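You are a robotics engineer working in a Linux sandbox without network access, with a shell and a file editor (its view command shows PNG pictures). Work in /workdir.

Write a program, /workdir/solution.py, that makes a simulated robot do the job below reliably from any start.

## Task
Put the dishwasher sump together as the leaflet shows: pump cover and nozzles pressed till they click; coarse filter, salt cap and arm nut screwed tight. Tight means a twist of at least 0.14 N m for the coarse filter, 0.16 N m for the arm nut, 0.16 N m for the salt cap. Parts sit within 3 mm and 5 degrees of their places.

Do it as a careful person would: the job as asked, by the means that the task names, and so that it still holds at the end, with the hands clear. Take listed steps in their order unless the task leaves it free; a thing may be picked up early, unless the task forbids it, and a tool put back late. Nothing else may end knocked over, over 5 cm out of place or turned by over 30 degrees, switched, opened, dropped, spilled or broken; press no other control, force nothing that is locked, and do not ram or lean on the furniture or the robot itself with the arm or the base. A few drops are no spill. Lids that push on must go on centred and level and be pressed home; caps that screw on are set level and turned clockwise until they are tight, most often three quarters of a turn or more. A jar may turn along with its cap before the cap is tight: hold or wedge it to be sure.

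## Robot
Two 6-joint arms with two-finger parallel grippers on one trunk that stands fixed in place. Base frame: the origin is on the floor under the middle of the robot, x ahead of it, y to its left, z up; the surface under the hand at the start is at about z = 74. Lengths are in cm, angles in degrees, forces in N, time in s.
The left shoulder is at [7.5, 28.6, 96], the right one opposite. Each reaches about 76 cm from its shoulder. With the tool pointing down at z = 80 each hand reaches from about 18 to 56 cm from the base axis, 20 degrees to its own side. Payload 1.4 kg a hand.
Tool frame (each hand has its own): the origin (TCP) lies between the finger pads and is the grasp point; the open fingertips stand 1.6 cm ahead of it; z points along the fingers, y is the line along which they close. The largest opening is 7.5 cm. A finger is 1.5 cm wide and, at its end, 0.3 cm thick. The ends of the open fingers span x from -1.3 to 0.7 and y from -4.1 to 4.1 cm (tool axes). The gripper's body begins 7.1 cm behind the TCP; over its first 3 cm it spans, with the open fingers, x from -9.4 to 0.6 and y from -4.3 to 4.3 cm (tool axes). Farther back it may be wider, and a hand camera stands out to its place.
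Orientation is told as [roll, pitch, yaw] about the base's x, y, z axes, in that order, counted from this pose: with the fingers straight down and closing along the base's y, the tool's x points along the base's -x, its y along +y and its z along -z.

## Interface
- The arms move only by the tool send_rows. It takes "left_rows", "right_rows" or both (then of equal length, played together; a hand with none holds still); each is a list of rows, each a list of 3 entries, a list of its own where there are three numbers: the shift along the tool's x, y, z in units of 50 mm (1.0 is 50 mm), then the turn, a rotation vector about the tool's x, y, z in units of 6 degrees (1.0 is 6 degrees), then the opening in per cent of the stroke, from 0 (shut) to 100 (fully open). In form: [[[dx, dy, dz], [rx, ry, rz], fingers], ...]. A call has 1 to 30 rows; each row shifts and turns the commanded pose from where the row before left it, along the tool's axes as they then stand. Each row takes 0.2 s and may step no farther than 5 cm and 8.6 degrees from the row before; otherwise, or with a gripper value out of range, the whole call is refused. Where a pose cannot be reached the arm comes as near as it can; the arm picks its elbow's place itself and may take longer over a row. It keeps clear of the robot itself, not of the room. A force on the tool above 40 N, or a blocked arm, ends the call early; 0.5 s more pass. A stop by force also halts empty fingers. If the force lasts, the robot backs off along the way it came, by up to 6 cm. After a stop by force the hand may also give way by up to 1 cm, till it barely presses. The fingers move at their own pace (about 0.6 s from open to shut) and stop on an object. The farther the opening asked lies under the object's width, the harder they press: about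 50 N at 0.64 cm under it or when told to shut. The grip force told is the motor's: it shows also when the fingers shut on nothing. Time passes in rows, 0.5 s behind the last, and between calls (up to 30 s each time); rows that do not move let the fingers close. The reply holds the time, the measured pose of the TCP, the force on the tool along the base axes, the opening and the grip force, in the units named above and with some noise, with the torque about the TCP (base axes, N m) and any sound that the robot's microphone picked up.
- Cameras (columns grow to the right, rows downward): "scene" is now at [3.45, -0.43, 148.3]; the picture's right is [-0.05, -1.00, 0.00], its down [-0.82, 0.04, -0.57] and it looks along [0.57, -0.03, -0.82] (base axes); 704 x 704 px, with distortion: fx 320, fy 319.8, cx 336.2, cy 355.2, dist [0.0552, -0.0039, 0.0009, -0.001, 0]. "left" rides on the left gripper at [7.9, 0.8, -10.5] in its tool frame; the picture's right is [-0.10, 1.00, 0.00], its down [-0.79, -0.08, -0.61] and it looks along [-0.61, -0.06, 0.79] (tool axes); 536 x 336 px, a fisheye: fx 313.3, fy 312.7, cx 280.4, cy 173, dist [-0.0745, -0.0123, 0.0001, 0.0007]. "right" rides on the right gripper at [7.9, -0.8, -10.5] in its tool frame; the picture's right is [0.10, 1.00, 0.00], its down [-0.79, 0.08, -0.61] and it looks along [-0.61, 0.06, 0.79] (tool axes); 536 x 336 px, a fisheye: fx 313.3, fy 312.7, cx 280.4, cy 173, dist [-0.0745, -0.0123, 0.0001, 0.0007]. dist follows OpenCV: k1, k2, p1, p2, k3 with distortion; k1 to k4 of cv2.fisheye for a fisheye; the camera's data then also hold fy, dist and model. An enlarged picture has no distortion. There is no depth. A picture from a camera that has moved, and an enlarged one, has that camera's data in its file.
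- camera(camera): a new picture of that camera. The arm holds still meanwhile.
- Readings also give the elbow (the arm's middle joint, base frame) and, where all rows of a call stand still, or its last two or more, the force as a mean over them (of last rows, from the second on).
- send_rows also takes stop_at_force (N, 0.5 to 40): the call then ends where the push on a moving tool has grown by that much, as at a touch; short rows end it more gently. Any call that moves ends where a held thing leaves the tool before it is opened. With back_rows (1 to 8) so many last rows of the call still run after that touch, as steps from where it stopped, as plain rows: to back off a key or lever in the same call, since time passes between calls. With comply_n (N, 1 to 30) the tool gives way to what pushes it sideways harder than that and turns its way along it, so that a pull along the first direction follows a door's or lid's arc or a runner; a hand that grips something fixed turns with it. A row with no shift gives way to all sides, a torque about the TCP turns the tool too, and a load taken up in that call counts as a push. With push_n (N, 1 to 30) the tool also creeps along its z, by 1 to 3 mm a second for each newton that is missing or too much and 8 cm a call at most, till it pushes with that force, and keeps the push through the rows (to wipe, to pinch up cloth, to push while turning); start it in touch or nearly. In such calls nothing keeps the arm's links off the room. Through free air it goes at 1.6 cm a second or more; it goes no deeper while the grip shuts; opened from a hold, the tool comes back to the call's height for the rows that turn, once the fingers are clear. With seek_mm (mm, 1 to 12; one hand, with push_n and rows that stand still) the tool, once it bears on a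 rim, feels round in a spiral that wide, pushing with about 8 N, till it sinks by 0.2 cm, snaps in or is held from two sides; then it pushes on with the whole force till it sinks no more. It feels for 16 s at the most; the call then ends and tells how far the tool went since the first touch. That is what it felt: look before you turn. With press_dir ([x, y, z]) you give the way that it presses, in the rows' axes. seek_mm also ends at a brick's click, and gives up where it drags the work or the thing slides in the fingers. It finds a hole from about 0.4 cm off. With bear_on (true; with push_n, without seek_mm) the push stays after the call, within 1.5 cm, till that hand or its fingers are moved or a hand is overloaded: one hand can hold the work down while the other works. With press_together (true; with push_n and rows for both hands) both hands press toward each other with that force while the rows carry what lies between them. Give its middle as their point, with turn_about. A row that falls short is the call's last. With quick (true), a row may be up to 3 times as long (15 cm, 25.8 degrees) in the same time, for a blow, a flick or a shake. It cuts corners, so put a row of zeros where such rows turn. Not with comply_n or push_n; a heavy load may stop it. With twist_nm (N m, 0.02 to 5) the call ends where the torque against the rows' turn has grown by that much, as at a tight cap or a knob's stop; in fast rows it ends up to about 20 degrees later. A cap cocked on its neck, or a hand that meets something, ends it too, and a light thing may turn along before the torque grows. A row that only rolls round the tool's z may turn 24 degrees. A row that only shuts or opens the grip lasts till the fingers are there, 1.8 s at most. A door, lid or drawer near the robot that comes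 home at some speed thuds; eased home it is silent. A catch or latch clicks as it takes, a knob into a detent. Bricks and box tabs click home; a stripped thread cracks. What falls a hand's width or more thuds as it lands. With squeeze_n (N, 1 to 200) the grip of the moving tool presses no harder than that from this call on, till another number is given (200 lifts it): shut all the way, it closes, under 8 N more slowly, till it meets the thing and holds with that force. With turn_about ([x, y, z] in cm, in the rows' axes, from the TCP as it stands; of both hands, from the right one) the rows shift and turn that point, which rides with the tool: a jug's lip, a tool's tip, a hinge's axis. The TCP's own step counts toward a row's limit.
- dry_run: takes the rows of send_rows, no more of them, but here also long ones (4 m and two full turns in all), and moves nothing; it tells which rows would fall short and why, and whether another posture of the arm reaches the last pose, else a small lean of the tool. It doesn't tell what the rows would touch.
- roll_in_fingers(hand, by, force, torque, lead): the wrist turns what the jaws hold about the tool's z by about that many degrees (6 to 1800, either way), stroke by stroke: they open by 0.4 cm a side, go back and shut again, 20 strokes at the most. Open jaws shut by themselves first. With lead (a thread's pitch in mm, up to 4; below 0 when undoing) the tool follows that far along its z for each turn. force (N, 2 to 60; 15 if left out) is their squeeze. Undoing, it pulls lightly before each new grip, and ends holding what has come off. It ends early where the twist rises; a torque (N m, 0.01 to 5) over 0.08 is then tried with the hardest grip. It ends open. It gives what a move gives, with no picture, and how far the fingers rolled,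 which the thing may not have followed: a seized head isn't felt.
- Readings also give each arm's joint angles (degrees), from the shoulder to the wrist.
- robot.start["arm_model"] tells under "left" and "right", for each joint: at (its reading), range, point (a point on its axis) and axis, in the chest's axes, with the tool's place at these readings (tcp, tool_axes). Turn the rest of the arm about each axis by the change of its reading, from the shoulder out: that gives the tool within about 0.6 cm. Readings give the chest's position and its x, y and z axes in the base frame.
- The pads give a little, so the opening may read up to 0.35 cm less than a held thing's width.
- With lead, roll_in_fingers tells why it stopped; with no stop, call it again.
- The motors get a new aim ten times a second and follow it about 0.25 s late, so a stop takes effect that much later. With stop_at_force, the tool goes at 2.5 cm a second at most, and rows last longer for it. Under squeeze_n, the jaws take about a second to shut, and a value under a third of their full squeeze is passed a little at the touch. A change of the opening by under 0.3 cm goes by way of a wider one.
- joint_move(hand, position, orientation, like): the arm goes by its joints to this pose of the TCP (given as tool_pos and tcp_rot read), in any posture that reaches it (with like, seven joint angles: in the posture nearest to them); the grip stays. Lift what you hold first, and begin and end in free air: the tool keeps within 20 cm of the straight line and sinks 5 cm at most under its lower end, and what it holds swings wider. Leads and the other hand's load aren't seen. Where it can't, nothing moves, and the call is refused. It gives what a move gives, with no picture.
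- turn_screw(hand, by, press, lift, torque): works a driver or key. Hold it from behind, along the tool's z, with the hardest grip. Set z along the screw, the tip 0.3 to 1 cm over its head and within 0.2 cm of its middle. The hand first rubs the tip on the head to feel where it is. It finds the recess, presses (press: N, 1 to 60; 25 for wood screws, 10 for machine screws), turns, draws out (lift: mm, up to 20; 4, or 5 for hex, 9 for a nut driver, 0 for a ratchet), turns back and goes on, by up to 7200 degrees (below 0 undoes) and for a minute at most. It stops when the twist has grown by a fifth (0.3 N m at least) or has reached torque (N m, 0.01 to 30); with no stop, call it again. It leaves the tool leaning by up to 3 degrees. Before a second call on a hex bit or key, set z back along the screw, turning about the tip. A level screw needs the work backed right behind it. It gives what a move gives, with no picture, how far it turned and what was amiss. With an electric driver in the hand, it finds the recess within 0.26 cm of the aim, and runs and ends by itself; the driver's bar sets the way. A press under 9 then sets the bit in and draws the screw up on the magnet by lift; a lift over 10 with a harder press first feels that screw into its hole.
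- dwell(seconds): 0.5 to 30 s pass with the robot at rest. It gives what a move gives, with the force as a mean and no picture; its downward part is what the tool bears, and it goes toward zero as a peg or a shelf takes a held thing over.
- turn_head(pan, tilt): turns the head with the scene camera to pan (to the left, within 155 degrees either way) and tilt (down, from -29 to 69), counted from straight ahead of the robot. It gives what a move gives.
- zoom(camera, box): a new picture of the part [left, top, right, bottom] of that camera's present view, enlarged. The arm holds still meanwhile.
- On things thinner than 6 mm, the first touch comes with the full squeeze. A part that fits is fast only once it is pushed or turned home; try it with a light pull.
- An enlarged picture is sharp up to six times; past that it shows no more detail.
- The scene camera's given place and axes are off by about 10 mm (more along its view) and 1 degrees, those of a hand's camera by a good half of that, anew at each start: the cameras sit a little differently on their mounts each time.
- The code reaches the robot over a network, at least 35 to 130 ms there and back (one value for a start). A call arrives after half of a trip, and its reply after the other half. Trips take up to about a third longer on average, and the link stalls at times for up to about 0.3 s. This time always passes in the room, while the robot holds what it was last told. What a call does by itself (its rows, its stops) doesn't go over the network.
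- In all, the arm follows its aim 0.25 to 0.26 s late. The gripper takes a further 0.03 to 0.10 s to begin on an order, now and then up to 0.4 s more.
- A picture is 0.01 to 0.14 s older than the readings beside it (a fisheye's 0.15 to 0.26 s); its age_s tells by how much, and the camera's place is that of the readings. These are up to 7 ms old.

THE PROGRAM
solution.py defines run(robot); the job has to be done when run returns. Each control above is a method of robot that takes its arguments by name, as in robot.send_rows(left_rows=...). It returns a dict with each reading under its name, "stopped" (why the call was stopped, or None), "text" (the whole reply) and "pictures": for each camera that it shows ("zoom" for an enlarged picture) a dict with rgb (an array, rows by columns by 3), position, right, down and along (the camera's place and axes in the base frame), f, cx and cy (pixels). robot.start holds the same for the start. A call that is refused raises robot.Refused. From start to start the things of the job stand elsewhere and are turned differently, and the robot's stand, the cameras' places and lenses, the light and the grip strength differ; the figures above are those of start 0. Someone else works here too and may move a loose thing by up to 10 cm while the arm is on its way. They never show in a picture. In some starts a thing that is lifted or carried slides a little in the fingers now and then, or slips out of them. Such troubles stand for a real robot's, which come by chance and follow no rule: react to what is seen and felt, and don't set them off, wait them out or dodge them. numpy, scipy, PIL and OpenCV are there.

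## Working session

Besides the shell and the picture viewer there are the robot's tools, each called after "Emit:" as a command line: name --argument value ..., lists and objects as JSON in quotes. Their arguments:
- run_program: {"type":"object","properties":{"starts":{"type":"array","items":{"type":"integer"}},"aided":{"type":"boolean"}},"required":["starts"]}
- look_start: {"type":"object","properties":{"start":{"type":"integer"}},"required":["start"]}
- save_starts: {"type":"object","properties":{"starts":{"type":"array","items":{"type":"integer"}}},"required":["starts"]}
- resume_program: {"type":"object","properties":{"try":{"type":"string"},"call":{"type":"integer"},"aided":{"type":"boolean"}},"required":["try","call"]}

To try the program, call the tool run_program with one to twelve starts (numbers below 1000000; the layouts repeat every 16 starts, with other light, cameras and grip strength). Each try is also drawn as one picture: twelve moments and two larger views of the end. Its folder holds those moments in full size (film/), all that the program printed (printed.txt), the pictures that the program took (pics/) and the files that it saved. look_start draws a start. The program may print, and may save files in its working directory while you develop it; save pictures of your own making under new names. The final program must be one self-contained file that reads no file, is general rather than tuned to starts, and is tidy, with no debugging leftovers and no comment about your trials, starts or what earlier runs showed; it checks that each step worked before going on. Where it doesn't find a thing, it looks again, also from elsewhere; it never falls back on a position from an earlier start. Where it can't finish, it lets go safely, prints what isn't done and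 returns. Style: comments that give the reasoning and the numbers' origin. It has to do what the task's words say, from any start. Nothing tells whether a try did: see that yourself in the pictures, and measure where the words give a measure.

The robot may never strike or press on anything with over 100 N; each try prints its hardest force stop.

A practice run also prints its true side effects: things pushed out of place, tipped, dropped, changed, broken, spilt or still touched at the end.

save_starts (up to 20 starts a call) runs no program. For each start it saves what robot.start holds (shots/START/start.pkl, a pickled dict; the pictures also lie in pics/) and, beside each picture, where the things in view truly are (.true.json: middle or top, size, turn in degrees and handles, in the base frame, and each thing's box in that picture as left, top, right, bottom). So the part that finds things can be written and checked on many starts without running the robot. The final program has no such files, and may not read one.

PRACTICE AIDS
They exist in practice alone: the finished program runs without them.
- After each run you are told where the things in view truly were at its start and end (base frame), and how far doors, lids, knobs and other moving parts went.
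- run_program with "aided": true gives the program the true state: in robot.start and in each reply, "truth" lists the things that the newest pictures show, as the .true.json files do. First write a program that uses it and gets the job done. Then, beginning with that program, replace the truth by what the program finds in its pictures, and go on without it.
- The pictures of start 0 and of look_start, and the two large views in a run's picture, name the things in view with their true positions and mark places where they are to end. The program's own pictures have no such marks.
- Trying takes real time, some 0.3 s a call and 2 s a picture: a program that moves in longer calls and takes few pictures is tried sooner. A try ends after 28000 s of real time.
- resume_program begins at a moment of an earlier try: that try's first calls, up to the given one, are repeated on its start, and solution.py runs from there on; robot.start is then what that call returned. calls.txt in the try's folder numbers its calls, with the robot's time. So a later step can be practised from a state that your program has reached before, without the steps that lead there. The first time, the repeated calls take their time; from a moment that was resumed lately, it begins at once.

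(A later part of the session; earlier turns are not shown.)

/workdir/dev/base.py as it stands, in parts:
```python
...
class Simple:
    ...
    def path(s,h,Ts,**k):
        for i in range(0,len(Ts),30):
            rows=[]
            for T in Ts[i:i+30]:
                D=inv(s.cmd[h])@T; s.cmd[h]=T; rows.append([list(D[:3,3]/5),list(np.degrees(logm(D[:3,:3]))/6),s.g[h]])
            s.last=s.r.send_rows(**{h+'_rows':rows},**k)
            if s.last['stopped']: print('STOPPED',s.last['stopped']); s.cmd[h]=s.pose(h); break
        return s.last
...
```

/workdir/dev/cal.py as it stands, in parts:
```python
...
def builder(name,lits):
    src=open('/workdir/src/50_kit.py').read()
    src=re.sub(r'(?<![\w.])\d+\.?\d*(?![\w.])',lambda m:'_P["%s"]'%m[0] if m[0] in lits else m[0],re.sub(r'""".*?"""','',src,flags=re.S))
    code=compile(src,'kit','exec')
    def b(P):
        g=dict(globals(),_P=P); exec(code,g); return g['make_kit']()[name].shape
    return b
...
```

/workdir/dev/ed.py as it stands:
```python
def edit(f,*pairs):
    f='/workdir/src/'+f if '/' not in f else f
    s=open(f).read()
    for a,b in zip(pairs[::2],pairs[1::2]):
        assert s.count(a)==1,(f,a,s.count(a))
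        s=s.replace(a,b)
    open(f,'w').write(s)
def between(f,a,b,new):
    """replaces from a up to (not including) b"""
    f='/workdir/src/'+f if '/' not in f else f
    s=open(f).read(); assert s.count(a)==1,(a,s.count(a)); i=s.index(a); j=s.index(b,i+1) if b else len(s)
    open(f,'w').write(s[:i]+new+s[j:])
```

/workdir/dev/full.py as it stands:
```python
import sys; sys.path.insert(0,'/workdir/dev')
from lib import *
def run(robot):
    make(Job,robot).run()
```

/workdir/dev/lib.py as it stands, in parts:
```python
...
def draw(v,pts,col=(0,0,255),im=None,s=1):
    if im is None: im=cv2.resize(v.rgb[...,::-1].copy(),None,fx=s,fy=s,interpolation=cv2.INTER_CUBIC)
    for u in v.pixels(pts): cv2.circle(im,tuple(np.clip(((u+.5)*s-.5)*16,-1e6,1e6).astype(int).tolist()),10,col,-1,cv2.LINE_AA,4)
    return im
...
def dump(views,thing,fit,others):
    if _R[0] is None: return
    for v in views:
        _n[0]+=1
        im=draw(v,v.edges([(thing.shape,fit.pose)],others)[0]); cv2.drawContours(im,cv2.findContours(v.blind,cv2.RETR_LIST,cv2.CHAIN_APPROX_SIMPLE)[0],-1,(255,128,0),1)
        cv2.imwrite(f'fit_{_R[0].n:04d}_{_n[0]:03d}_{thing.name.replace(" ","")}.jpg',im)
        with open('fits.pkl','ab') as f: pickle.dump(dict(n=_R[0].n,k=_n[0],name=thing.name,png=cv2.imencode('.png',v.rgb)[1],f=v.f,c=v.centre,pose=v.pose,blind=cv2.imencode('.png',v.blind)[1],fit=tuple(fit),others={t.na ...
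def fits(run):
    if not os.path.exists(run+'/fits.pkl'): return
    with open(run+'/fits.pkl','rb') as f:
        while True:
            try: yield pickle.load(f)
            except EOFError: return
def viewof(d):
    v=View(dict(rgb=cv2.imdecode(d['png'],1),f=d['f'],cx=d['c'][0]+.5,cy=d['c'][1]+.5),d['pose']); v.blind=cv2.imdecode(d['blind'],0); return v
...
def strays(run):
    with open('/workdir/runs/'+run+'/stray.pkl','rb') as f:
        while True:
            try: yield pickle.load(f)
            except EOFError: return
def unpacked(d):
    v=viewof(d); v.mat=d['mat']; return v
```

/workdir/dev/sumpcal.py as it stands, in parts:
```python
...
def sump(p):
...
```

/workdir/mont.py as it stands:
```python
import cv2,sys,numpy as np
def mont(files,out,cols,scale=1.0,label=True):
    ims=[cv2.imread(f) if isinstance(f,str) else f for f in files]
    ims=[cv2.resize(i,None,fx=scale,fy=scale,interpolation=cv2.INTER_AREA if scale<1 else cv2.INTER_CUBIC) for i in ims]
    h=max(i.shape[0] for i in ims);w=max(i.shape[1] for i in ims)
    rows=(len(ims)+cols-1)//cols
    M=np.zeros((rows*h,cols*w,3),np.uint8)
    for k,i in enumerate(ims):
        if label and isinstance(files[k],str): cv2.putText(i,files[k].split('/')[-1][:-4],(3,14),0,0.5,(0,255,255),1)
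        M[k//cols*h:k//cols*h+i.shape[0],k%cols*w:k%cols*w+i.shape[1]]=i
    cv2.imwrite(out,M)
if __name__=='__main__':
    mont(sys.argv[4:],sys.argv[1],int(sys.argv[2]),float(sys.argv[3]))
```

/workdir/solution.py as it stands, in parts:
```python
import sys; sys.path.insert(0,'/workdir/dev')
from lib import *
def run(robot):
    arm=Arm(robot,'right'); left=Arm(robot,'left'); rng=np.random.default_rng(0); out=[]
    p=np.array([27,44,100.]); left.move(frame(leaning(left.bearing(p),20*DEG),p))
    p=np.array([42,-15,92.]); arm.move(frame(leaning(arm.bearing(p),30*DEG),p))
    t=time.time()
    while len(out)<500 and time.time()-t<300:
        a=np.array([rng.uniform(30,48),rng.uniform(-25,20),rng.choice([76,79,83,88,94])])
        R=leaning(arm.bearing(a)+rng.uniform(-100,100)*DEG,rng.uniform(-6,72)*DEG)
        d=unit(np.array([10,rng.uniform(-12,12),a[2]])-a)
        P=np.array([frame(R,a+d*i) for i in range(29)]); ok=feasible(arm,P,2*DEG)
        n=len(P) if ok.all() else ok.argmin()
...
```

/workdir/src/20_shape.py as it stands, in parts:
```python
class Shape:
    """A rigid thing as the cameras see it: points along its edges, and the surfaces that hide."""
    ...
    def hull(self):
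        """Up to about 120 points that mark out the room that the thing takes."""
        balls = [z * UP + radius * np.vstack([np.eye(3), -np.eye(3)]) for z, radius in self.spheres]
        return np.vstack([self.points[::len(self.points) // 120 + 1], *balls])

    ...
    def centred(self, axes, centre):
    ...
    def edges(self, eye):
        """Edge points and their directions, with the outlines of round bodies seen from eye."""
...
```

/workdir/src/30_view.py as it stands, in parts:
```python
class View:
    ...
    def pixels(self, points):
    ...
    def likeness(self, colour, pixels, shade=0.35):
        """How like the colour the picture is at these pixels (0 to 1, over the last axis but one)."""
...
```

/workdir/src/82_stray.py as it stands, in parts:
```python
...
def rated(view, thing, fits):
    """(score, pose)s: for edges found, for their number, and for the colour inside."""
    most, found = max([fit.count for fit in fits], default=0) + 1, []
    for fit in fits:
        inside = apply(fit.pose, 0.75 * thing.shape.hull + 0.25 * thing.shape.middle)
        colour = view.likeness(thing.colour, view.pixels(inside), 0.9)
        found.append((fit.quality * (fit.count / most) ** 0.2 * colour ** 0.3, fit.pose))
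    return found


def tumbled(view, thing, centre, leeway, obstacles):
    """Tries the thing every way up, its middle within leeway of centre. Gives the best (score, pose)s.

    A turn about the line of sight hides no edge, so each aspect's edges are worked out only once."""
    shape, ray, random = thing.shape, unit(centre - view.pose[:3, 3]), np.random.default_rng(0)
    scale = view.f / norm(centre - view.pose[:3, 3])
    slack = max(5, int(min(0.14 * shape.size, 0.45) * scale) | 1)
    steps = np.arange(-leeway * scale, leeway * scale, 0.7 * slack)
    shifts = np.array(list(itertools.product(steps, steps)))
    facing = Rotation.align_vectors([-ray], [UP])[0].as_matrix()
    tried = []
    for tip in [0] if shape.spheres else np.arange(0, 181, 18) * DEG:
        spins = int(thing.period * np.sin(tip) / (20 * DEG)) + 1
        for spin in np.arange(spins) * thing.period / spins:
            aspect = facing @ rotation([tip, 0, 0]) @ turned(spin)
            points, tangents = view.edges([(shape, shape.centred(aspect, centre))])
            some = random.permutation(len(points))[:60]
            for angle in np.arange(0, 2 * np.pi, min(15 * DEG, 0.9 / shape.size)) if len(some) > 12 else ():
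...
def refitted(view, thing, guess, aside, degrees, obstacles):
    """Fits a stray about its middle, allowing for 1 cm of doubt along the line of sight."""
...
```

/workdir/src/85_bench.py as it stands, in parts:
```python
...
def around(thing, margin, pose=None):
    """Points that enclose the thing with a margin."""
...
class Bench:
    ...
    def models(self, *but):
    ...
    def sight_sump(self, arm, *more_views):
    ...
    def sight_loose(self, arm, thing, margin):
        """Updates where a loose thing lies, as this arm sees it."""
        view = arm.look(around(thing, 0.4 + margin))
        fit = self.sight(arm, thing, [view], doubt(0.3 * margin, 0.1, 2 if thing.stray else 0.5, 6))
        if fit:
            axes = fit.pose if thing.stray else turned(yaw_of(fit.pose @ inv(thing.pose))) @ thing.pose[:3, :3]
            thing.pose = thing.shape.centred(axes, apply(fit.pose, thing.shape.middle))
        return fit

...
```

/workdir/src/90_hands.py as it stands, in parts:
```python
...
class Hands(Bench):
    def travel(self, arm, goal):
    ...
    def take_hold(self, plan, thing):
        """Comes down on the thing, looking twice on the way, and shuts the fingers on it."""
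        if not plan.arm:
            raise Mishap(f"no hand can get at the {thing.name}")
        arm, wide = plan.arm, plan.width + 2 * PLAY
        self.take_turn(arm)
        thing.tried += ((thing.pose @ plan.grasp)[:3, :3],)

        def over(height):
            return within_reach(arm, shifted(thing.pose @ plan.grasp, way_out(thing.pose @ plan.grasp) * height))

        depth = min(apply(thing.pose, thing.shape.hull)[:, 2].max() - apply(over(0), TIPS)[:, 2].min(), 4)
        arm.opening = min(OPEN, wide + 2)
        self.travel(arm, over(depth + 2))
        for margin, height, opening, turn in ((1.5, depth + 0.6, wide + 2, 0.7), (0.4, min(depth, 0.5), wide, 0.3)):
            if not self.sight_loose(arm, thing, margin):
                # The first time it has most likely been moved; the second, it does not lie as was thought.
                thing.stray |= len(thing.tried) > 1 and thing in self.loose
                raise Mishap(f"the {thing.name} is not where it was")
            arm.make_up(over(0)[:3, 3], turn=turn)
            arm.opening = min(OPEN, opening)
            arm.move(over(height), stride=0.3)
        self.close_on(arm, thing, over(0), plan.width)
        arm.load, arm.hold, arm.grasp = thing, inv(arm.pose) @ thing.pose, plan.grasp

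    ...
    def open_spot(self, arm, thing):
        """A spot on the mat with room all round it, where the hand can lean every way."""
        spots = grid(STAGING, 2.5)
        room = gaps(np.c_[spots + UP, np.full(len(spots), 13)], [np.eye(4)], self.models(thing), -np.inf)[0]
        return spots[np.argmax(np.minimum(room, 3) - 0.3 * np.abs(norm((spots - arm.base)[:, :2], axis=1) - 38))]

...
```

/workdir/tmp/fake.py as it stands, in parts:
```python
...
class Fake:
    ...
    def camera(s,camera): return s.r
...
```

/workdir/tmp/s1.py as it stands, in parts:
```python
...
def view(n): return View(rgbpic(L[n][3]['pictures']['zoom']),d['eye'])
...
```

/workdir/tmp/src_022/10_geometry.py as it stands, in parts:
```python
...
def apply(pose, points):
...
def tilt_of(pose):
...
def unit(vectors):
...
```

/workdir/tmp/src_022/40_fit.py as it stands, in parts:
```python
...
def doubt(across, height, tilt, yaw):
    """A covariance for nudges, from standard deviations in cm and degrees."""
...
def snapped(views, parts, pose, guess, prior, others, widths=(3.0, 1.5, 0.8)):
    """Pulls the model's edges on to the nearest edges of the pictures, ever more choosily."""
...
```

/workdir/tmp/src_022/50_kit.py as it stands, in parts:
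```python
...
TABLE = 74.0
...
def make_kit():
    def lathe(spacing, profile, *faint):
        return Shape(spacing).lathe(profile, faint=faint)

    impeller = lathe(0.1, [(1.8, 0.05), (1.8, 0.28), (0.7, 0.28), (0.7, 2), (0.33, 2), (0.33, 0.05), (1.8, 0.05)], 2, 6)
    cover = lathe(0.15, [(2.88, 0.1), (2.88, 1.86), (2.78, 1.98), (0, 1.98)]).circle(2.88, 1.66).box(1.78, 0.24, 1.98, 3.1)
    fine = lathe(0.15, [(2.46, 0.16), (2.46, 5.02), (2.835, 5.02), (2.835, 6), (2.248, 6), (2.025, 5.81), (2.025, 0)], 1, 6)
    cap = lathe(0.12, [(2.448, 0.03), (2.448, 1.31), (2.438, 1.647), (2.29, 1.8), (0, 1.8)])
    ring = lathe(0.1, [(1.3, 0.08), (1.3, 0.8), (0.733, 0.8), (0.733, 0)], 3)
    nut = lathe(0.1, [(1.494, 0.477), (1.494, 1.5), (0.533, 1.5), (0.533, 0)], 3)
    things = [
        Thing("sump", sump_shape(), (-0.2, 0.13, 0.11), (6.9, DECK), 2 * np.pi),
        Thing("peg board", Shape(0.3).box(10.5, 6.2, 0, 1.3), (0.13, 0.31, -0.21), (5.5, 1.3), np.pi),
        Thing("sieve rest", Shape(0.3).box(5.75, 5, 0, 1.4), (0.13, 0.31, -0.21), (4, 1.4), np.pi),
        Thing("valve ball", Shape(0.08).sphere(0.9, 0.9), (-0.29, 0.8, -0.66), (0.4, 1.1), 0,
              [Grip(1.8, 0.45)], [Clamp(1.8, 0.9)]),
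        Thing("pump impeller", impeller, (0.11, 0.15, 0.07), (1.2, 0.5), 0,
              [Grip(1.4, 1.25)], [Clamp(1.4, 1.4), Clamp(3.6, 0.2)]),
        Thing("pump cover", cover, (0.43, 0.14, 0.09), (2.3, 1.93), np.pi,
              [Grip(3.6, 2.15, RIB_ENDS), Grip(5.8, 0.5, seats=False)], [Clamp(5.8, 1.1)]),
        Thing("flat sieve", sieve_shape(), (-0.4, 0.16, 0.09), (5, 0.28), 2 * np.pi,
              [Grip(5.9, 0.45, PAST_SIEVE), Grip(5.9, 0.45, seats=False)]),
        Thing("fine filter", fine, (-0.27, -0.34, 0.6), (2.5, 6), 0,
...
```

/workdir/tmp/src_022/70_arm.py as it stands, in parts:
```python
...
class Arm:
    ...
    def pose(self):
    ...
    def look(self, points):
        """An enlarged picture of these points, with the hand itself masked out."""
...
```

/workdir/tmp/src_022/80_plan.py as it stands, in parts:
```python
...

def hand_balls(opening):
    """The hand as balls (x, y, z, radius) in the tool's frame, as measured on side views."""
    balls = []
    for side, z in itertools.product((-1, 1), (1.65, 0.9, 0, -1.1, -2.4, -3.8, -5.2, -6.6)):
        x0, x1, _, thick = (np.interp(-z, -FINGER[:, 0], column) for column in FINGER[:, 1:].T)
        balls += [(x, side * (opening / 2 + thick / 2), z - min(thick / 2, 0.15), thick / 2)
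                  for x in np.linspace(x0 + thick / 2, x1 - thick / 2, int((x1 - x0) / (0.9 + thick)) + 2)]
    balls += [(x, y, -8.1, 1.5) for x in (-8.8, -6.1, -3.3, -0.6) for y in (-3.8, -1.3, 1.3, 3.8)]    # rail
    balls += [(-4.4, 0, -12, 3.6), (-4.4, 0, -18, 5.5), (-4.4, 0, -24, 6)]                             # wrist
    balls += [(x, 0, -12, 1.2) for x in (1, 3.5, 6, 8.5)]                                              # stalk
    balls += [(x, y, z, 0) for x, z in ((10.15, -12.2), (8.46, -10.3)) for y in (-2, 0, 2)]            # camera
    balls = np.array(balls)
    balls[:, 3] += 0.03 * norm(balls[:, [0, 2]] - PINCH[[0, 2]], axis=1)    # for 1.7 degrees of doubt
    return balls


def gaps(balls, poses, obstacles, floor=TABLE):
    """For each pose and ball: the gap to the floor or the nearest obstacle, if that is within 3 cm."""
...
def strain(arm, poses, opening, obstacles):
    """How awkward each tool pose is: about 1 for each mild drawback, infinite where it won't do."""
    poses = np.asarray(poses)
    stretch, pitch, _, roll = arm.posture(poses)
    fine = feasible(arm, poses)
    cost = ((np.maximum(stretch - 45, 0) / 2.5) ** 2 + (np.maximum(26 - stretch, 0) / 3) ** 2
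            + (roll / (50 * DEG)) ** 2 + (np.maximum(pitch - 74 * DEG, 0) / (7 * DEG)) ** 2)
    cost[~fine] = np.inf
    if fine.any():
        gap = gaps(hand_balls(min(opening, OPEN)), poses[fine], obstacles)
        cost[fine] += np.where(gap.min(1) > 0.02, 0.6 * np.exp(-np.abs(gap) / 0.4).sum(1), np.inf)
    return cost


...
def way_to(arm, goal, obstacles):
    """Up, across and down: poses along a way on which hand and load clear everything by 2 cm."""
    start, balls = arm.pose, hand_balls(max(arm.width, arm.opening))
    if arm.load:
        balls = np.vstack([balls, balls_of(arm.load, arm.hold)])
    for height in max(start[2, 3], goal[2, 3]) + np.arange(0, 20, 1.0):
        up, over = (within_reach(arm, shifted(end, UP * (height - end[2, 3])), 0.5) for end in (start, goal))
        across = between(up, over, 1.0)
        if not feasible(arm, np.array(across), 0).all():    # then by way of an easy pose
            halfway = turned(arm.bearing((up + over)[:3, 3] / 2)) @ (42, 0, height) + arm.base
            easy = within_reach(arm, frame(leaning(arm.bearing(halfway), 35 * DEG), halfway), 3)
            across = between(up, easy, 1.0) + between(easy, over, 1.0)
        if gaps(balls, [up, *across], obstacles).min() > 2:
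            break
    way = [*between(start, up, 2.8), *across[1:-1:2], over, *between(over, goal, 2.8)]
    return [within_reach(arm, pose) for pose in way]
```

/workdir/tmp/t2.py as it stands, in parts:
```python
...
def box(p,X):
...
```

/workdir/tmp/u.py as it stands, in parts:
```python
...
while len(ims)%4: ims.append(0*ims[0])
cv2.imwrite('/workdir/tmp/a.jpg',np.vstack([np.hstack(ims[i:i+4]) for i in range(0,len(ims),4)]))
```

View /workdir/runs/029_start0/film.png

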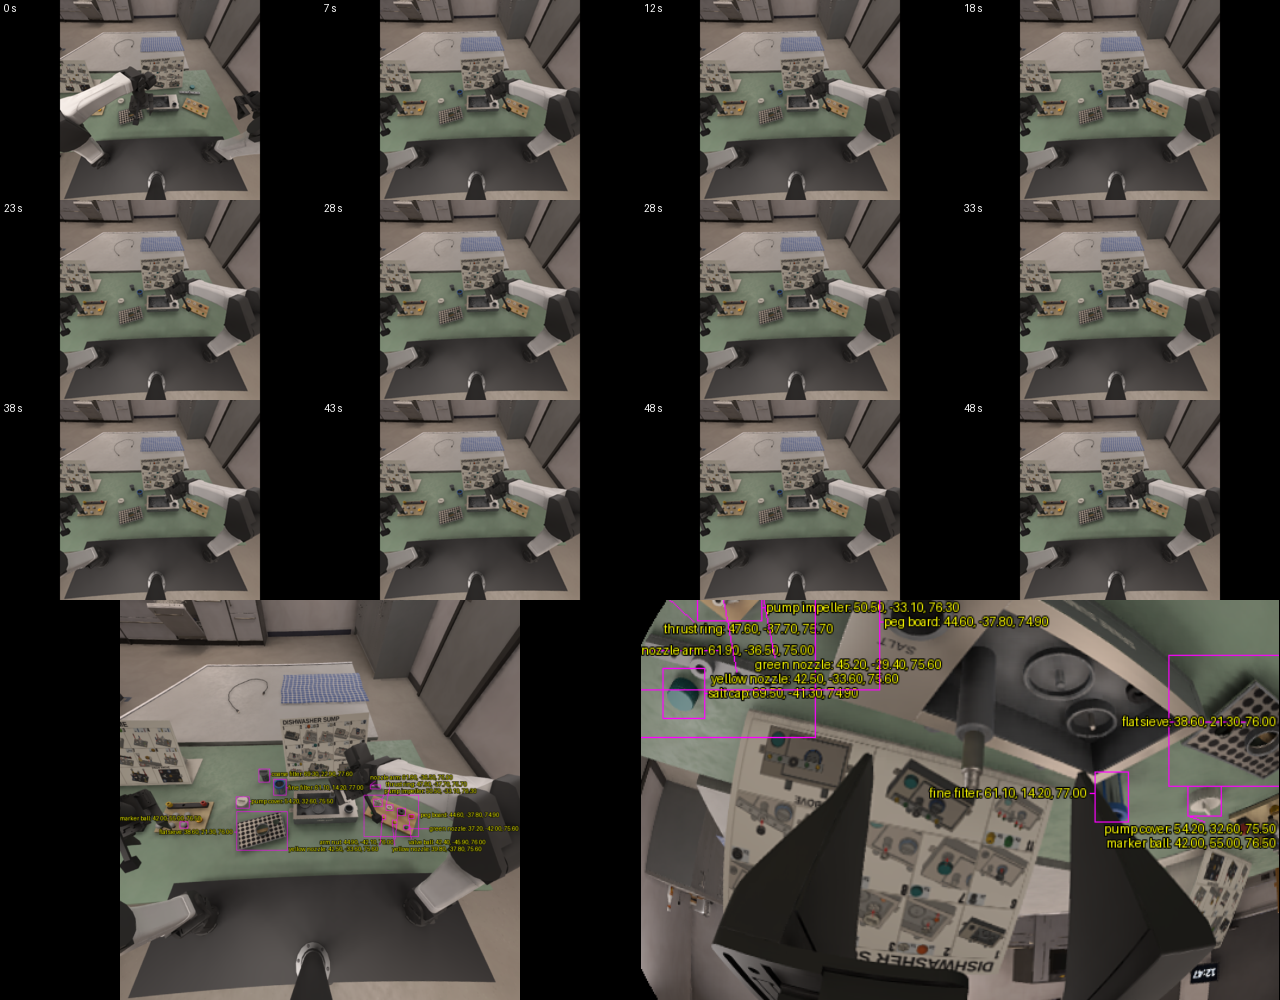

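```bash
cd /workdir && cat >> tmp/t2.py <<'E'
for x,y,z in((16,13.5,86),(17,14.5,87),(18,16,87.5),(18.5,17,88)):
    T=[(Shape(2).box(x,y,TABLE,z),np.eye(4))]
    print(x,y,z,np.percentile(gaps(balls,B,T,-99).min(1),[50,90,95,97,99]))
E
python tmp/t2.py | tail -4
cat > tmp/t3.py <<'E'
import sys; sys.path.insert(0,'/workdir/dev')
from lib import *
K=make_kit()
def others(d): return [(K[n].shape,p) for n,p in d['others'].items()]
def lathe(spacing, profile, *faint): return Shape(spacing).lathe(profile, faint=faint)
def scan(name,ds,mk,vals):
    th=K[name]; vs=[unpacked(d['view']) for d in ds]
    th.shape=mk(*vals[len(vals)//2]); gs=[]
    for d,v in zip(ds,vs):
        f=tumbled(v,th,d['centre'],1.3,others(d)); print(d['n'],['%.2f %d'%(s,tilt_of(p)/DEG) for s,p in f[:10]]); gs.append([p for s,p in f if tilt_of(p)>2.8][0])
    for val in vals:
        th.shape=mk(*val); print(val,np.array([refitted(v,th,g,.1,2,others(d)).quality for d,v,g in zip(ds,vs,gs)]))
ds=[d for d in strays('028_start7') if d['n'] in(98,100,159,162)]
scan('arm nut',ds,lambda r,z:lathe(0.1, [(0.533,z),(r,z),(r,0.477),(1.494, 0.477), (1.494, 1.5), (0.533, 1.5), (0.533, z)], 2,6),[(r,z) for z in(0,.05,.1) for r in(.86,.89,.92,.95)])
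ds=[d for d in itertools.islice(strays('028_start3'),150) if d['kind']=='hand' and norm(d['centre']-(44,-28,75))<3][:3]
scan('salt cap',ds,lambda r,z:lathe(0.12, [(0,z),(r,z),(r,.03),(2.448, 0.03), (2.448, 1.31), (2.438, 1.647), (2.29, 1.8), (0, 1.8)]),[(r,z) for z in(1.3,1.4,1.5) for r in(2,2.05,2.1)])
E
python tmp/t3.py
```

```text
16 13.5 86 [  0.09   1.13   1.35 130.24 191.29]
17 14.5 87 [ -0.94  -0.05   0.15   1.58 191.29]
18 16 87.5 [ -1.86  -1.06  -0.85   0.22 191.29]
18.5 17 88 [ -2.36  -1.57  -1.35  -0.64 191.29]
98 ['0.67 176', '0.62 179', '0.56 4', '0.56 4', '0.54 165', '0.54 165', '0.51 8', '0.49 21', '0.49 21', '0.48 131']
100 ['0.61 0', '0.61 178', '0.59 178', '0.58 178', '0.41 92', '0.40 131', '0.39 127', '0.36 30', '0.36 51', '0.33 74']
159 ['0.68 178', '0.68 2', '0.68 178', '0.61 6', '0.55 22', '0.54 30', '0.54 26', '0.51 149', '0.51 154', '0.48 137']
162 ['0.66 0', '0.64 179', '0.48 68', '0.44 160', '0.44 123', '0.44 108', '0.42 156', '0.40 80', '0.38 96', '0.36 107']
(0.86, 0) [0.69 0.62 0.65 0.68]
(0.89, 0) [0.7  0.67 0.72 0.68]
(0.92, 0) [0.68 0.7  0.67 0.72]
(0.95, 0) [0.65 0.61 0.66 0.65]
(0.86, 0.05) [0.63 0.67 0.66 0.7 ]
(0.89, 0.05) [0.69 0.67 0.74 0.76]
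(0.92, 0.05) [0.69 0.67 0.7  0.71]
(0.95, 0.05) [0.63 0.66 0.67 0.71]
(0.86, 0.1) [0.64 0.69 0.71 0.68]
(0.89, 0.1) [0.73 0.73 0.72 0.75]
(0.92, 0.1) [0.74 0.76 0.77 0.77]
(0.95, 0.1) [0.64 0.69 0.68 0.72]
260 ['0.48 179', '0.47 179', '0.37 29', '0.35 5', '0.31 136', '0.31 141', '0.30 19', '0.30 46', '0.30 32', '0.29 22']
292 ['0.48 179', '0.47 179', '0.35 4', '0.35 26', '0.34 142', '0.31 44', '0.30 56', '0.30 36', '0.29 151', '0.28 27']
318 ['0.48 179', '0.47 179', '0.41 55', '0.36 5', '0.36 5', '0.31 16', '0.31 34', '0.31 143', '0.31 34', '0.31 138']
(2, 1.3) [0.73 0.74 0.74]
(2.05, 1.3) [0.6  0.61 0.59]
(2.1, 1.3) [0.65 0.65 0.67]
(2, 1.4) [0.67 0.67 0.68]
(2.05, 1.4) [0.63 0.63 0.65]
(2.1, 1.4) [0.63 0.65 0.66]
(2, 1.5) [0.67 0.67 0.68]
(2.05, 1.5) [0.58 0.6  0.62]
(2.1, 1.5) [0.69 0.71 0.72]
```

```bash
cd /workdir && cat > tmp/t3.py <<'E'
import sys; sys.path.insert(0,'/workdir/dev')
from lib import *
K=make_kit(); ims=[]
def others(d): return [(K[n].shape,p) for n,p in d['others'].items()]
def lathe(spacing, profile, *faint): return Shape(spacing).lathe(profile, faint=faint)
def scan(name,ds,mk,p):
    th=K[name]; vs=[unpacked(d['view']) for d in ds]; p=np.array(p)
    th.shape=mk(*p); gs=[]
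    for d,v in zip(ds,vs):
        f=tumbled(v,th,d['centre'],1.3,others(d)); g=[q for s,q in f if tilt_of(q)>2.8][0]; gs.append(th.shape.centred(DOWN,apply(g,th.shape.middle)))
    def q(p):
        th.shape=mk(*p); return [refitted(v,th,g,.1,1,others(d)) for d,v,g in zip(ds,vs,gs)]
    for step in(.06,.03,.02):
        for i in range(len(p)):
            c=[p+np.eye(len(p))[i]*step*k for k in(-2,-1,0,1,2)]; s=[np.mean([f.quality for f in q(x)]) for x in c]; p=c[np.argmax(s)]
        print(p,max(s))
    for d,v,f in zip(ds,vs,q(p)):
        print(rated(v,th,[f])[0][0],f.quality)
        im=draw(v,v.edges([(th.shape,f.pose)],others(d))[0],s=2); c=(v.pixels(apply(f.pose,th.shape.middle))*2).astype(int); h=int(2.3*v.f*th.shape.size/norm(f.pose[:3,3]-v.pose[:3,3]))
        ims.append(cv2.resize(cv2.getRectSubPix((255*(im/255)**.6).astype(np.uint8),(2*h,2*h),tuple(map(float,c))),(500,500),interpolation=cv2.INTER_AREA))
ds=[d for d in strays('028_start7') if d['n'] in(98,100,159,162)]
scan('arm nut',ds,lambda r,z,h,zb:lathe(0.1, [(h,z),(r,z),(r,zb),(1.494, zb), (1.494, 1.5), (0.533, 1.5), (h, z)], 2,6),[.91,.05,.533,.42])
ds=[d for d in itertools.islice(strays('028_start3'),150) if d['kind']=='hand' and norm(d['centre']-(44,-28,75))<3][:1]
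scan('salt cap',ds,lambda r,z,r2,z2:lathe(0.12, [(0,z),(r,z),(r,z2),(r2,.03),(2.448, 0.03), (2.448, 1.31), (2.438, 1.647), (2.29, 1.8), (0, 1.8)]),[1.97,1.3,2.12,.17])
cv2.imwrite('tmp/a.jpg',np.hstack(ims[2:]))
E
python tmp/t3.py
```

```text
[0.91 0.05 0.53 0.42] 0.734637477452255
[0.91 0.08 0.53 0.45] 0.7518843177436298
[0.91 0.08 0.53 0.45] 0.7518843177436298
0.6869623333587059 0.7451947516131033
0.6980467099815117 0.7734505587698349
0.7423412141594443 0.7760501226331797
0.6455485125649643 0.7128418379584016
[2.03 1.36 2.12 0.11] 0.7695584187085995
[2.03 1.36 2.12 0.11] 0.7695584187085995
[2.01 1.32 2.12 0.11] 0.8106374947117178
0.6073520201273443 0.8106374947117178
```

View /workdir/tmp/a.jpg

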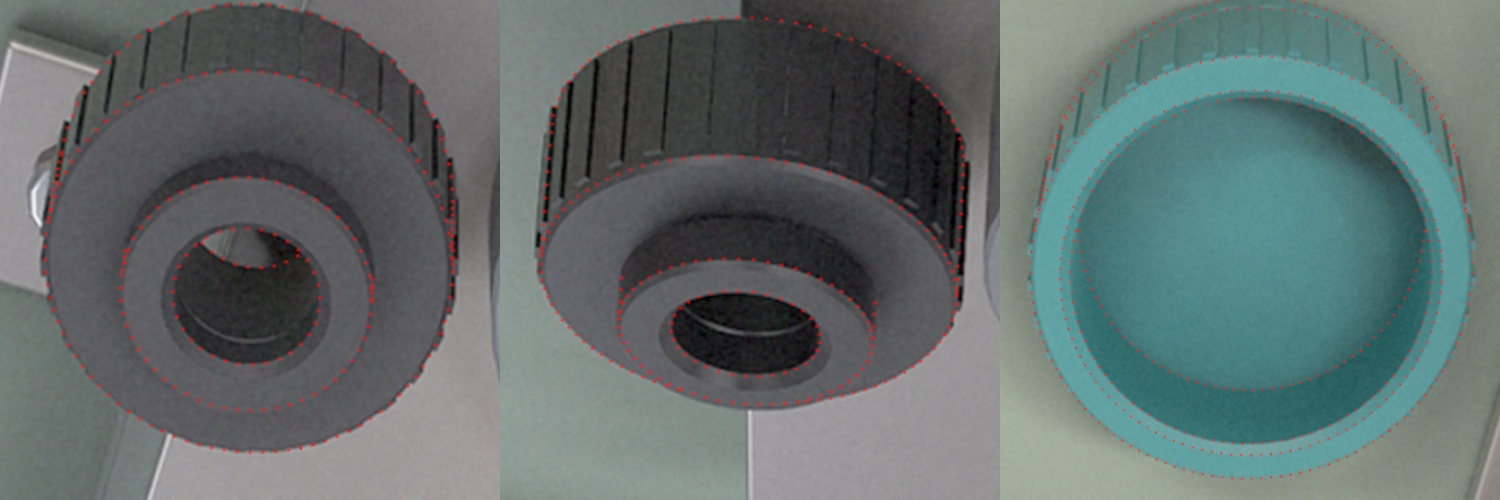

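```bash
cd /workdir && cp -r src tmp/src_028 && cat > tmp/e.py <<'E'
import sys; sys.path.insert(0,'/workdir/dev')
from ed import *
between('50_kit.py','    impeller = lathe(','    things = [','''    impeller = lathe(0.1, [(1.8, 0.05), (1.8, 0.28), (0.7, 0.28), (0.7, 2), (0.33, 2), (0.33, 0.05), (1.8, 0.05)], 2, 6)
    cover = lathe(0.15, [(0, 1.66), (2.55, 1.66), (2.55, 0.1), (2.88, 0.1), (2.88, 1.66), (2.88, 1.86),
                         (2.78, 1.98), (0, 1.98)], 1).box(1.78, 0.24, 1.98, 3.1)
    fine = lathe(0.15, [(2.46, 0.16), (2.46, 5.02), (2.835, 5.02), (2.835, 6), (2.248, 6), (2.025, 5.81),
                        (2.025, 0)], 1, 6)
    cap = lathe(0.12, [(0, 1.32), (2.01, 1.32), (2.01, 0.11), (2.12, 0.03), (2.448, 0.03), (2.448, 1.31),
                       (2.438, 1.647), (2.29, 1.8), (0, 1.8)])
    ring = lathe(0.1, [(1.3, 0.08), (1.3, 0.8), (0.733, 0.8), (0.733, 0)], 3)
    nut = lathe(0.1, [(0.533, 0.08), (0.91, 0.08), (0.91, 0.47), (1.494, 0.47), (1.494, 1.5), (0.533, 1.5),
                      (0.533, 0.08)], 6)
''')
edit('82_stray.py','facing = Rotation.align_vectors([-ray], [UP])[0].as_matrix()','facing = np.eye(3) if shape.spheres else Rotation.align_vectors([-ray], [UP])[0].as_matrix()')
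edit('82_stray.py','facing = np.eye(3) if shape.spheres else Rotation.align_vectors([-ray], [UP])[0].as_matrix()','facing = Rotation.align_vectors([-ray], [UP])[0].as_matrix()')
edit('20_shape.py','balls = [z * UP + radius * np.vstack([np.eye(3), -np.eye(3)]) for z, radius in self.spheres]',
 'ways = unit(np.array(list(itertools.product((-1, 0, 1), repeat=3))))\n        balls = [z * UP + radius * ways for z, radius in self.spheres]')
edit('80_plan.py','''

def hand_balls(''','''# The robot keeps its hands out of a box round the camera's mast: 16 by 13.5 cm to either side and up
# to z = 86, by dry_run. 2.5 cm are added for the error of the scene camera.
TRUNK = Shape(4).box(18.5, 16, TABLE, 88), np.eye(4)


def hand_balls(''',
'gap = gaps(hand_balls(min(opening, OPEN)), poses[fine], obstacles)','gap = gaps(hand_balls(min(opening, OPEN)), poses[fine], [*obstacles, TRUNK])',
'if gaps(balls, [up, *across], obstacles).min() > 2:','if gaps(balls, [up, *across], [*obstacles, TRUNK]).min() > 2:')
edit('85_bench.py','''        view = arm.look(around(thing, 0.4 + margin))
        fit =''','''        view = arm.look(around(thing, 0.4 + margin))
        if len(view.edges([thing.model], [self.sump.model])[0]) < 30:
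            return self.sight_sump(arm)    # it has fallen into the tub, which hides it but tells where it is
        fit =''')
edit('90_hands.py','''        arm.opening = min(OPEN, wide + 2)
        self.travel(arm, over(depth + 2))
        for margin, height, opening, turn in ((1.5, depth + 0.6, wide + 2, 0.7), (0.4, min(depth, 0.5), wide, 0.3)):''',
'''        roomy = gaps(hand_balls(min(OPEN, wide + 2)), [over(depth + 0.6)], self.models(thing)).min() > 0
        arm.opening = wider = min(OPEN, wide + 2 * roomy)    # the wider, the less the fingers hide
        self.travel(arm, over(depth + 2))
        for margin, height, opening, turn in ((1.5, depth + 0.6, wider, 0.7), (0.4, min(depth, 0.5), wide, 0.3)):''',
'''        room = gaps(np.c_[spots + UP, np.full(len(spots), 13)], [np.eye(4)], self.models(thing), -np.inf)[0]
        return spots[np.argmax(np.minimum(room, 3) - 0.3 * np.abs(norm((spots - arm.base)[:, :2], axis=1) - 38))]''',
'''        out = (spots - arm.base) * (1, 1, 0)
        room = np.full(len(spots), 3.0)
        for centres, radius in ((spots + UP, 13), (spots + 10 * UP - 15 * unit(out), 7)):    # the thing's, the wrist's
            balls = np.c_[centres, np.full(len(spots), radius)]
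            room = np.minimum(room, gaps(balls, [np.eye(4)], [*self.models(thing), TRUNK], -np.inf)[0])
        return spots[np.argmax(room - 0.3 * np.abs(norm(out, axis=1) - 38))]''')
E
python tmp/e.py; cat tmp/r.py; cat > tmp/t4.py <<'E'
import sys; sys.path.insert(0,'/workdir/dev')
from lib import *
import lib
K=make_kit()
def others(d): return [(K[n].shape,p) for n,p in d['others'].items()]
def rated(view,thing,fits):
    return [(fit.quality*view.likeness(thing.colour, view.pixels(apply(fit.pose, 0.75 * thing.shape.hull + 0.25 * thing.shape.middle)), 0.9)**.3,fit.count,tilt_of(fit.pose)/DEG) for fit in fits]
lib.rated=rated; out=[]
for r in range(8):
    seen=collections.Counter()
    for d in itertools.islice(strays(f'028_start{r}'),120):
        if d['kind']!='hand' or not d['truth'] or d['name']=='valve ball' or norm(d['centre']-d['truth'][0][0])>4.5: continue
        key=(d['name'],tuple(np.round(np.array(d['truth'][0][0])/3))); seen[key]+=1
        if seen[key]>(4 if 'nut' in d['name'] else 2): continue
        f=tumbled(unpacked(d['view']),K[d['name']],d['centre'],1.3,others(d)); out.append((r,d['n'],d['name'],d['truth'][0][2],np.array(f)))
pickle.dump(out,open('tmp/tum.pkl','wb'))
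for r,n,name,t,f in out:
    if not len(f): continue
    good=np.abs(f[:,2]-t)<15; row=[]
    for e in(.2,.35,.5):
        s=f[:,0]*(f[:,1]/f[:,1].max())**e; row.append('%.2f/%.2f'%(s[good].max(initial=0),s[~good].max(initial=0)))
    print(r,n,name,t,*row)
E
time python tmp/t4.py
```

```text
import sys; sys.path.insert(0,'/workdir/dev'); sys.path.insert(0,'/workdir/tmp')
from p import *
J=layout(0)
for n in [s.part for s in STEPS[1:11]]:
    k=J.things[n]
    if not k.clamps: continue
    W=releases(k.shape); side=max(w[2] for w in W); print(n,sorted({round(abs(w[1])/DEG) for w in W}))
    for tilt,yaw in((side,0),(side,1.5),(np.pi,0)):
        k.pose=k.shape.lying(turned(yaw)@rotation([tilt,0,0]),np.array([45,-30,74.])); t=time.time(); o=[]
        for i in range(3):
            p,pl=righting(J.arms['right'],k,np.array([44,-32,74.]),[J.sump.model])
            if not p.arm: o.append('NONE'); break
            o.append((round(p.cost),round(np.arccos(-(k.pose@p.grasp)[2,2])/DEG),round(np.arccos(-(pl@p.grasp)[2,2])/DEG),round(tilt_of(pl)/DEG)))
            if tilt_of(pl)<side-.02: break
            k.pose=k.shape.lying(rotation(unit(np.cross(UP,pl[:3,2]))*(side-tilt_of(pl)))@pl[:3,:3],np.array([44,-32,74.]))
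        print('  ',round(tilt/DEG),yaw,o,round(time.time()-t))
0 154 pump impeller 180 0.81/0.58 0.78/0.57 0.74/0.57
0 157 pump impeller 180 0.82/0.49 0.80/0.48 0.78/0.47
1 40 pump cover 0 0.76/0.51 0.75/0.49 0.74/0.47
1 43 pump cover 0 0.72/0.45 0.69/0.41 0.66/0.38
1 70 pump cover 17 0.73/0.43 0.73/0.41 0.73/0.39
1 73 pump cover 17 0.66/0.38 0.63/0.37 0.61/0.37
1 99 pump cover 18 0.79/0.52 0.79/0.50 0.79/0.48
1 102 pump cover 18 0.74/0.37 0.73/0.37 0.72/0.36
1 168 flat sieve 0 0.83/0.50 0.83/0.38 0.83/0.37
1 170 flat sieve 0 0.82/0.44 0.82/0.42 0.82/0.39
2 91 fine filter 86 0.70/0.38 0.70/0.36 0.70/0.34
2 93 fine filter 86 0.70/0.37 0.70/0.35 0.70/0.33
2 151 fine filter 0 0.69/0.39 0.69/0.36 0.68/0.34
2 154 fine filter 0 0.68/0.36 0.68/0.34 0.68/0.32
2 184 fine filter 86 0.76/0.35 0.75/0.33 0.75/0.32
2 187 fine filter 86 0.63/0.36 0.63/0.35 0.63/0.33
2 267 coarse filter 83 0.65/0.41 0.63/0.41 0.60/0.41
2 269 coarse filter 83 0.71/0.41 0.70/0.41 0.69/0.41
2 320 coarse filter 83 0.00/0.45 0.00/0.45 0.00/0.45
2 322 coarse filter 83 0.00/0.43 0.00/0.43 0.00/0.42
3 86 coarse filter 0 0.78/0.35 0.77/0.35 0.77/0.35
3 89 coarse filter 0 0.71/0.33 0.71/0.33 0.71/0.32
3 120 coarse filter 0 0.68/0.44 0.66/0.42 0.65/0.39
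3 123 coarse filter 0 0.73/0.39 0.72/0.38 0.70/0.37
3 227 salt cap 0 0.57/0.33 0.54/0.31 0.52/0.29
3 229 salt cap 0 0.73/0.37 0.68/0.37 0.64/0.37
3 260 salt cap 180 0.61/0.36 0.61/0.33 0.61/0.31
3 292 salt cap 180 0.63/0.35 0.63/0.33 0.63/0.32
4 92 nozzle arm 0 0.85/0.76 0.83/0.72 0.81/0.68
4 94 nozzle arm 0 0.84/0.75 0.84/0.71 0.83/0.68
4 122 nozzle arm 180 0.88/0.81 0.86/0.80 0.84/0.79
4 124 nozzle arm 180 0.78/0.72 0.74/0.70 0.71/0.68
4 157 nozzle arm 180 0.88/0.79 0.87/0.79 0.85/0.78
4 159 nozzle arm 180 0.60/0.53 0.58/0.53 0.57/0.53
5 96 green nozzle 1 0 0.80/0.62 0.79/0.61 0.79/0.60
5 98 green nozzle 1 0 0.87/0.64 0.87/0.62 0.87/0.61
5 126 green nozzle 1 90 0.84/0.58 0.83/0.58 0.82/0.57
5 128 green nozzle 1 90 0.84/0.51 0.83/0.51 0.83/0.51
5 178 green nozzle 1 90 0.85/0.56 0.85/0.56 0.84/0.55
5 180 green nozzle 1 90 0.58/0.39 0.56/0.39 0.55/0.38
5 208 green nozzle 1 90 0.67/0.49 0.66/0.48 0.65/0.47
5 210 green nozzle 1 90 0.69/0.40 0.68/0.40 0.67/0.40
5 247 green nozzle 1 90 0.66/0.52 0.65/0.50 0.65/0.49
5 249 green nozzle 1 90 0.64/0.47 0.62/0.46 0.61/0.45
6 93 yellow nozzle 1 90 0.66/0.42 0.64/0.42 0.63/0.41
6 95 yellow nozzle 1 90 0.77/0.49 0.76/0.48 0.75/0.47
7 98 arm nut 180 0.67/0.56 0.67/0.53 0.67/0.50
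7 100 arm nut 180 0.63/0.58 0.62/0.55 0.62/0.51
7 128 arm nut 180 0.68/0.56 0.68/0.53 0.68/0.50
7 130 arm nut 180 0.67/0.63 0.67/0.59 0.67/0.55
7 159 arm nut 180 0.73/0.66 0.73/0.62 0.73/0.59
7 162 arm nut 180 0.67/0.62 0.67/0.59 0.66/0.55
7 215 nozzle arm 0 0.93/0.84 0.93/0.81 0.93/0.78
7 217 nozzle arm 0 0.91/0.70 0.90/0.67 0.88/0.63
real	6m29.119s
user	6m5.720s
sys	0m20.807s
```

```bash
cd /workdir && sed -i 's/fit.quality \* (fit.count \/ most) \*\* 0.2 \* colour/fit.quality * (fit.count \/ most) ** 0.3 * colour/' src/82_stray.py && cat > tmp/t5.py <<'E'
import sys; sys.path.insert(0,'/workdir/dev')
from lib import *
K=make_kit(); out=collections.defaultdict(list)
for run in sorted(glob.glob('runs/021_start*')):
    for d in fits(run):
        if d['name'] not in('pump cover','salt cap','arm nut') or len(out[d['name']])>30: continue
        o=[(K[n].shape,p) for n,p in d['others'].items()]; P=d['fit'][0]
        f=snapped([viewof(d)],[(K[d['name']].shape,np.eye(4))],P,P,doubt(.1,.1,1,1),o)
        out[d['name']].append((d['fit'][1],f.quality,f.count-d['fit'][3],norm((f.pose-P)[:3,3])))
for n,v in out.items(): print(n,len(v),np.mean(v,0),np.min(v,0),np.max(v,0))
E
python tmp/t5.py 2>&1 | tail -5; python tmp/fake.py 5 | tail -3; cat tmp/fake.py | head -40
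```

```text
pump cover 31 [ 0.75  0.75 -3.65  0.  ] [  0.64   0.64 -14.     0.  ] [0.84 0.84 3.   0.02]
salt cap 31 [0.86 0.86 0.1  0.  ] [ 0.77  0.77 -2.    0.  ] [0.92 0.92 2.   0.07]
arm nut 31 [0.76 0.75 0.16 0.03] [0.67 0.68 0.   0.01] [0.85 0.86 1.   0.05]
import sys; sys.path.insert(0,'/workdir/dev'); sys.path.insert(0,'/workdir/tmp')
from p import *
lib._F[0]=open('/workdir/tmp/fake.txt','w')
class Fake:
    class Refused(Exception): pass
    def __init__(s,J):
        s.J=J; s.start=J.robot.start; s.r=dict(s.start); s.P={h:a.read for h,a in J.arms.items()}; s.n=0; s.turn=collections.Counter(); s.t=0; s.pics=0; s.last=s.r
    def send_rows(s,twist_nm=None,squeeze_n=None,**k):
        (h,rows),=k.items(); h=h[:-5]; a=s.J.arms[h]; r=s.r; r.update(stopped=None,text='',heard=''); s.n+=1; s.t+=.2*len(rows)+.6; assert 0<len(rows)<31; json.dumps(rows)
        st=a.load and next(x for x in STEPS if x.part==a.load.name)
        for d,w,g in rows:
            assert norm(d)<=1 and norm(w)*6<=8.6 and 0<=g<=100,(d,w,g)
            s.P[h]=s.P[h]@frame(rotation(np.array(w)*6*DEG),np.array(d)*5)
            if twist_nm:
                s.turn[st.part]+=norm(w)*6
                if s.turn[st.part]>360*st.thread/st.lead: r['stopped']='the torque grew'; break
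        P=nudged(s.P[h],-a.thrust); P=shifted(P,UP*a.thrust[2])
        if st:
            seat=s.J.seat_of(st); L=P@a.hold; z=L[2,3]-seat[2,3]-max(0,st.thread-s.turn[st.part]/360*st.lead)
            if norm((L-seat)[:2,3])<1 and (z<0 or s.turn[st.part]): P=shifted(P,-UP*z); r['heard']='snap' if z<-1 and st.clicks else ''
            elif L[2,3]<TABLE: P=shifted(P,UP*(TABLE-L[2,3]))
        r[h+'_tool_pos']=P[:3,3]; r[h+'_tcp_rot']=Rotation.from_matrix(P[:3,:3]@DOWN).as_euler('xyz',degrees=True)
        if g>0: r[h+'_gripper_width']=g*.075
        elif squeeze_n==22:
            f=sys._getframe(3).f_locals; r[h+'_gripper_width']=f['width']-.1
        return dict(r)
    def joint_move(s,hand,position,orientation,like): s.P[hand]=frame(rot(orientation),position); return dict(s.r,stopped=None)
    def camera(s,camera): return s.r
class V: 
    def __init__(s): s.pose=np.eye(4)
def look(s,p): s.robot.pics+=1; return V()
Arm.look=look; lib.fitted=lambda views,parts,guess,prior,others=(),tries=3: Fit(guess,.9,doubt(.02,.02,.1,.1),100); lib.checkpoint=lambda J,t: note('CK',t,J.robot.t,J.robot.n,J.robot.pics)
lib.mat_tints=lambda *a:0
Job.begin=lambda s:None; Job.survey=lambda s,*a:None
for i in map(int,sys.argv[1:]):
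    J=layout(i); R=J.robot=Fake(J)
    for a in J.arms.values(): a.robot=R
    J.run(); print(i,R.t,R.n,R.pics)Traceback (most recent call last):
  File "/workdir/tmp/fake.py", line 38, in <module>
    J.run(); print(i,R.t,R.n,R.pics)
    ~~~~~^^
  File "/workdir/src/95_job.py", line 325, in run
    while tasks and self.persist(tasks[0][1]):
                    ~~~~~~~~~~~~^^^^^^^^^^^^^
  File "/workdir/src/95_job.py", line 313, in persist
    task()
    ~~~~^^
  File "/workdir/src/95_job.py", line 263, in fit
    arm, seat = self.bring(step)
                ~~~~~~~~~~^^^^^^
  File "/workdir/src/95_job.py", line 240, in bring
    self.pick(plan, taken)
    ~~~~~~~~~^^^^^^^^^^^^^
  File "/workdir/src/90_hands.py", line 98, in pick
    self.take_hold(plan, thing)
    ~~~~~~~~~~~~~~^^^^^^^^^^^^^
  File "/workdir/src/90_hands.py", line 82, in take_hold
    if not self.sight_loose(arm, thing, margin):
           ~~~~~~~~~~~~~~~~^^^^^^^^^^^^^^^^^^^^
  File "/workdir/src/85_bench.py", line 128, in sight_loose
    if len(view.edges([thing.model], [self.sump.model])[0]) < 30:
           ^^^^^^^^^^
AttributeError: 'V' object has no attribute 'edges'
```

```bash
cd /workdir && sed -i 's/^    def __init__(s): s.pose=np.eye(4)/    def __init__(s): s.pose=np.eye(4)\n    def edges(s,*a): return [[0]*99]/' tmp/fake.py && python tmp/fake.py 5 | tail -3; cp dev/full.py solution.py; df -h /workdir | tail -1
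```

```text
The sump is put together.
5 1359.5999999999929 670 201
/dev/vda        252G   14G   69G  17% /
```

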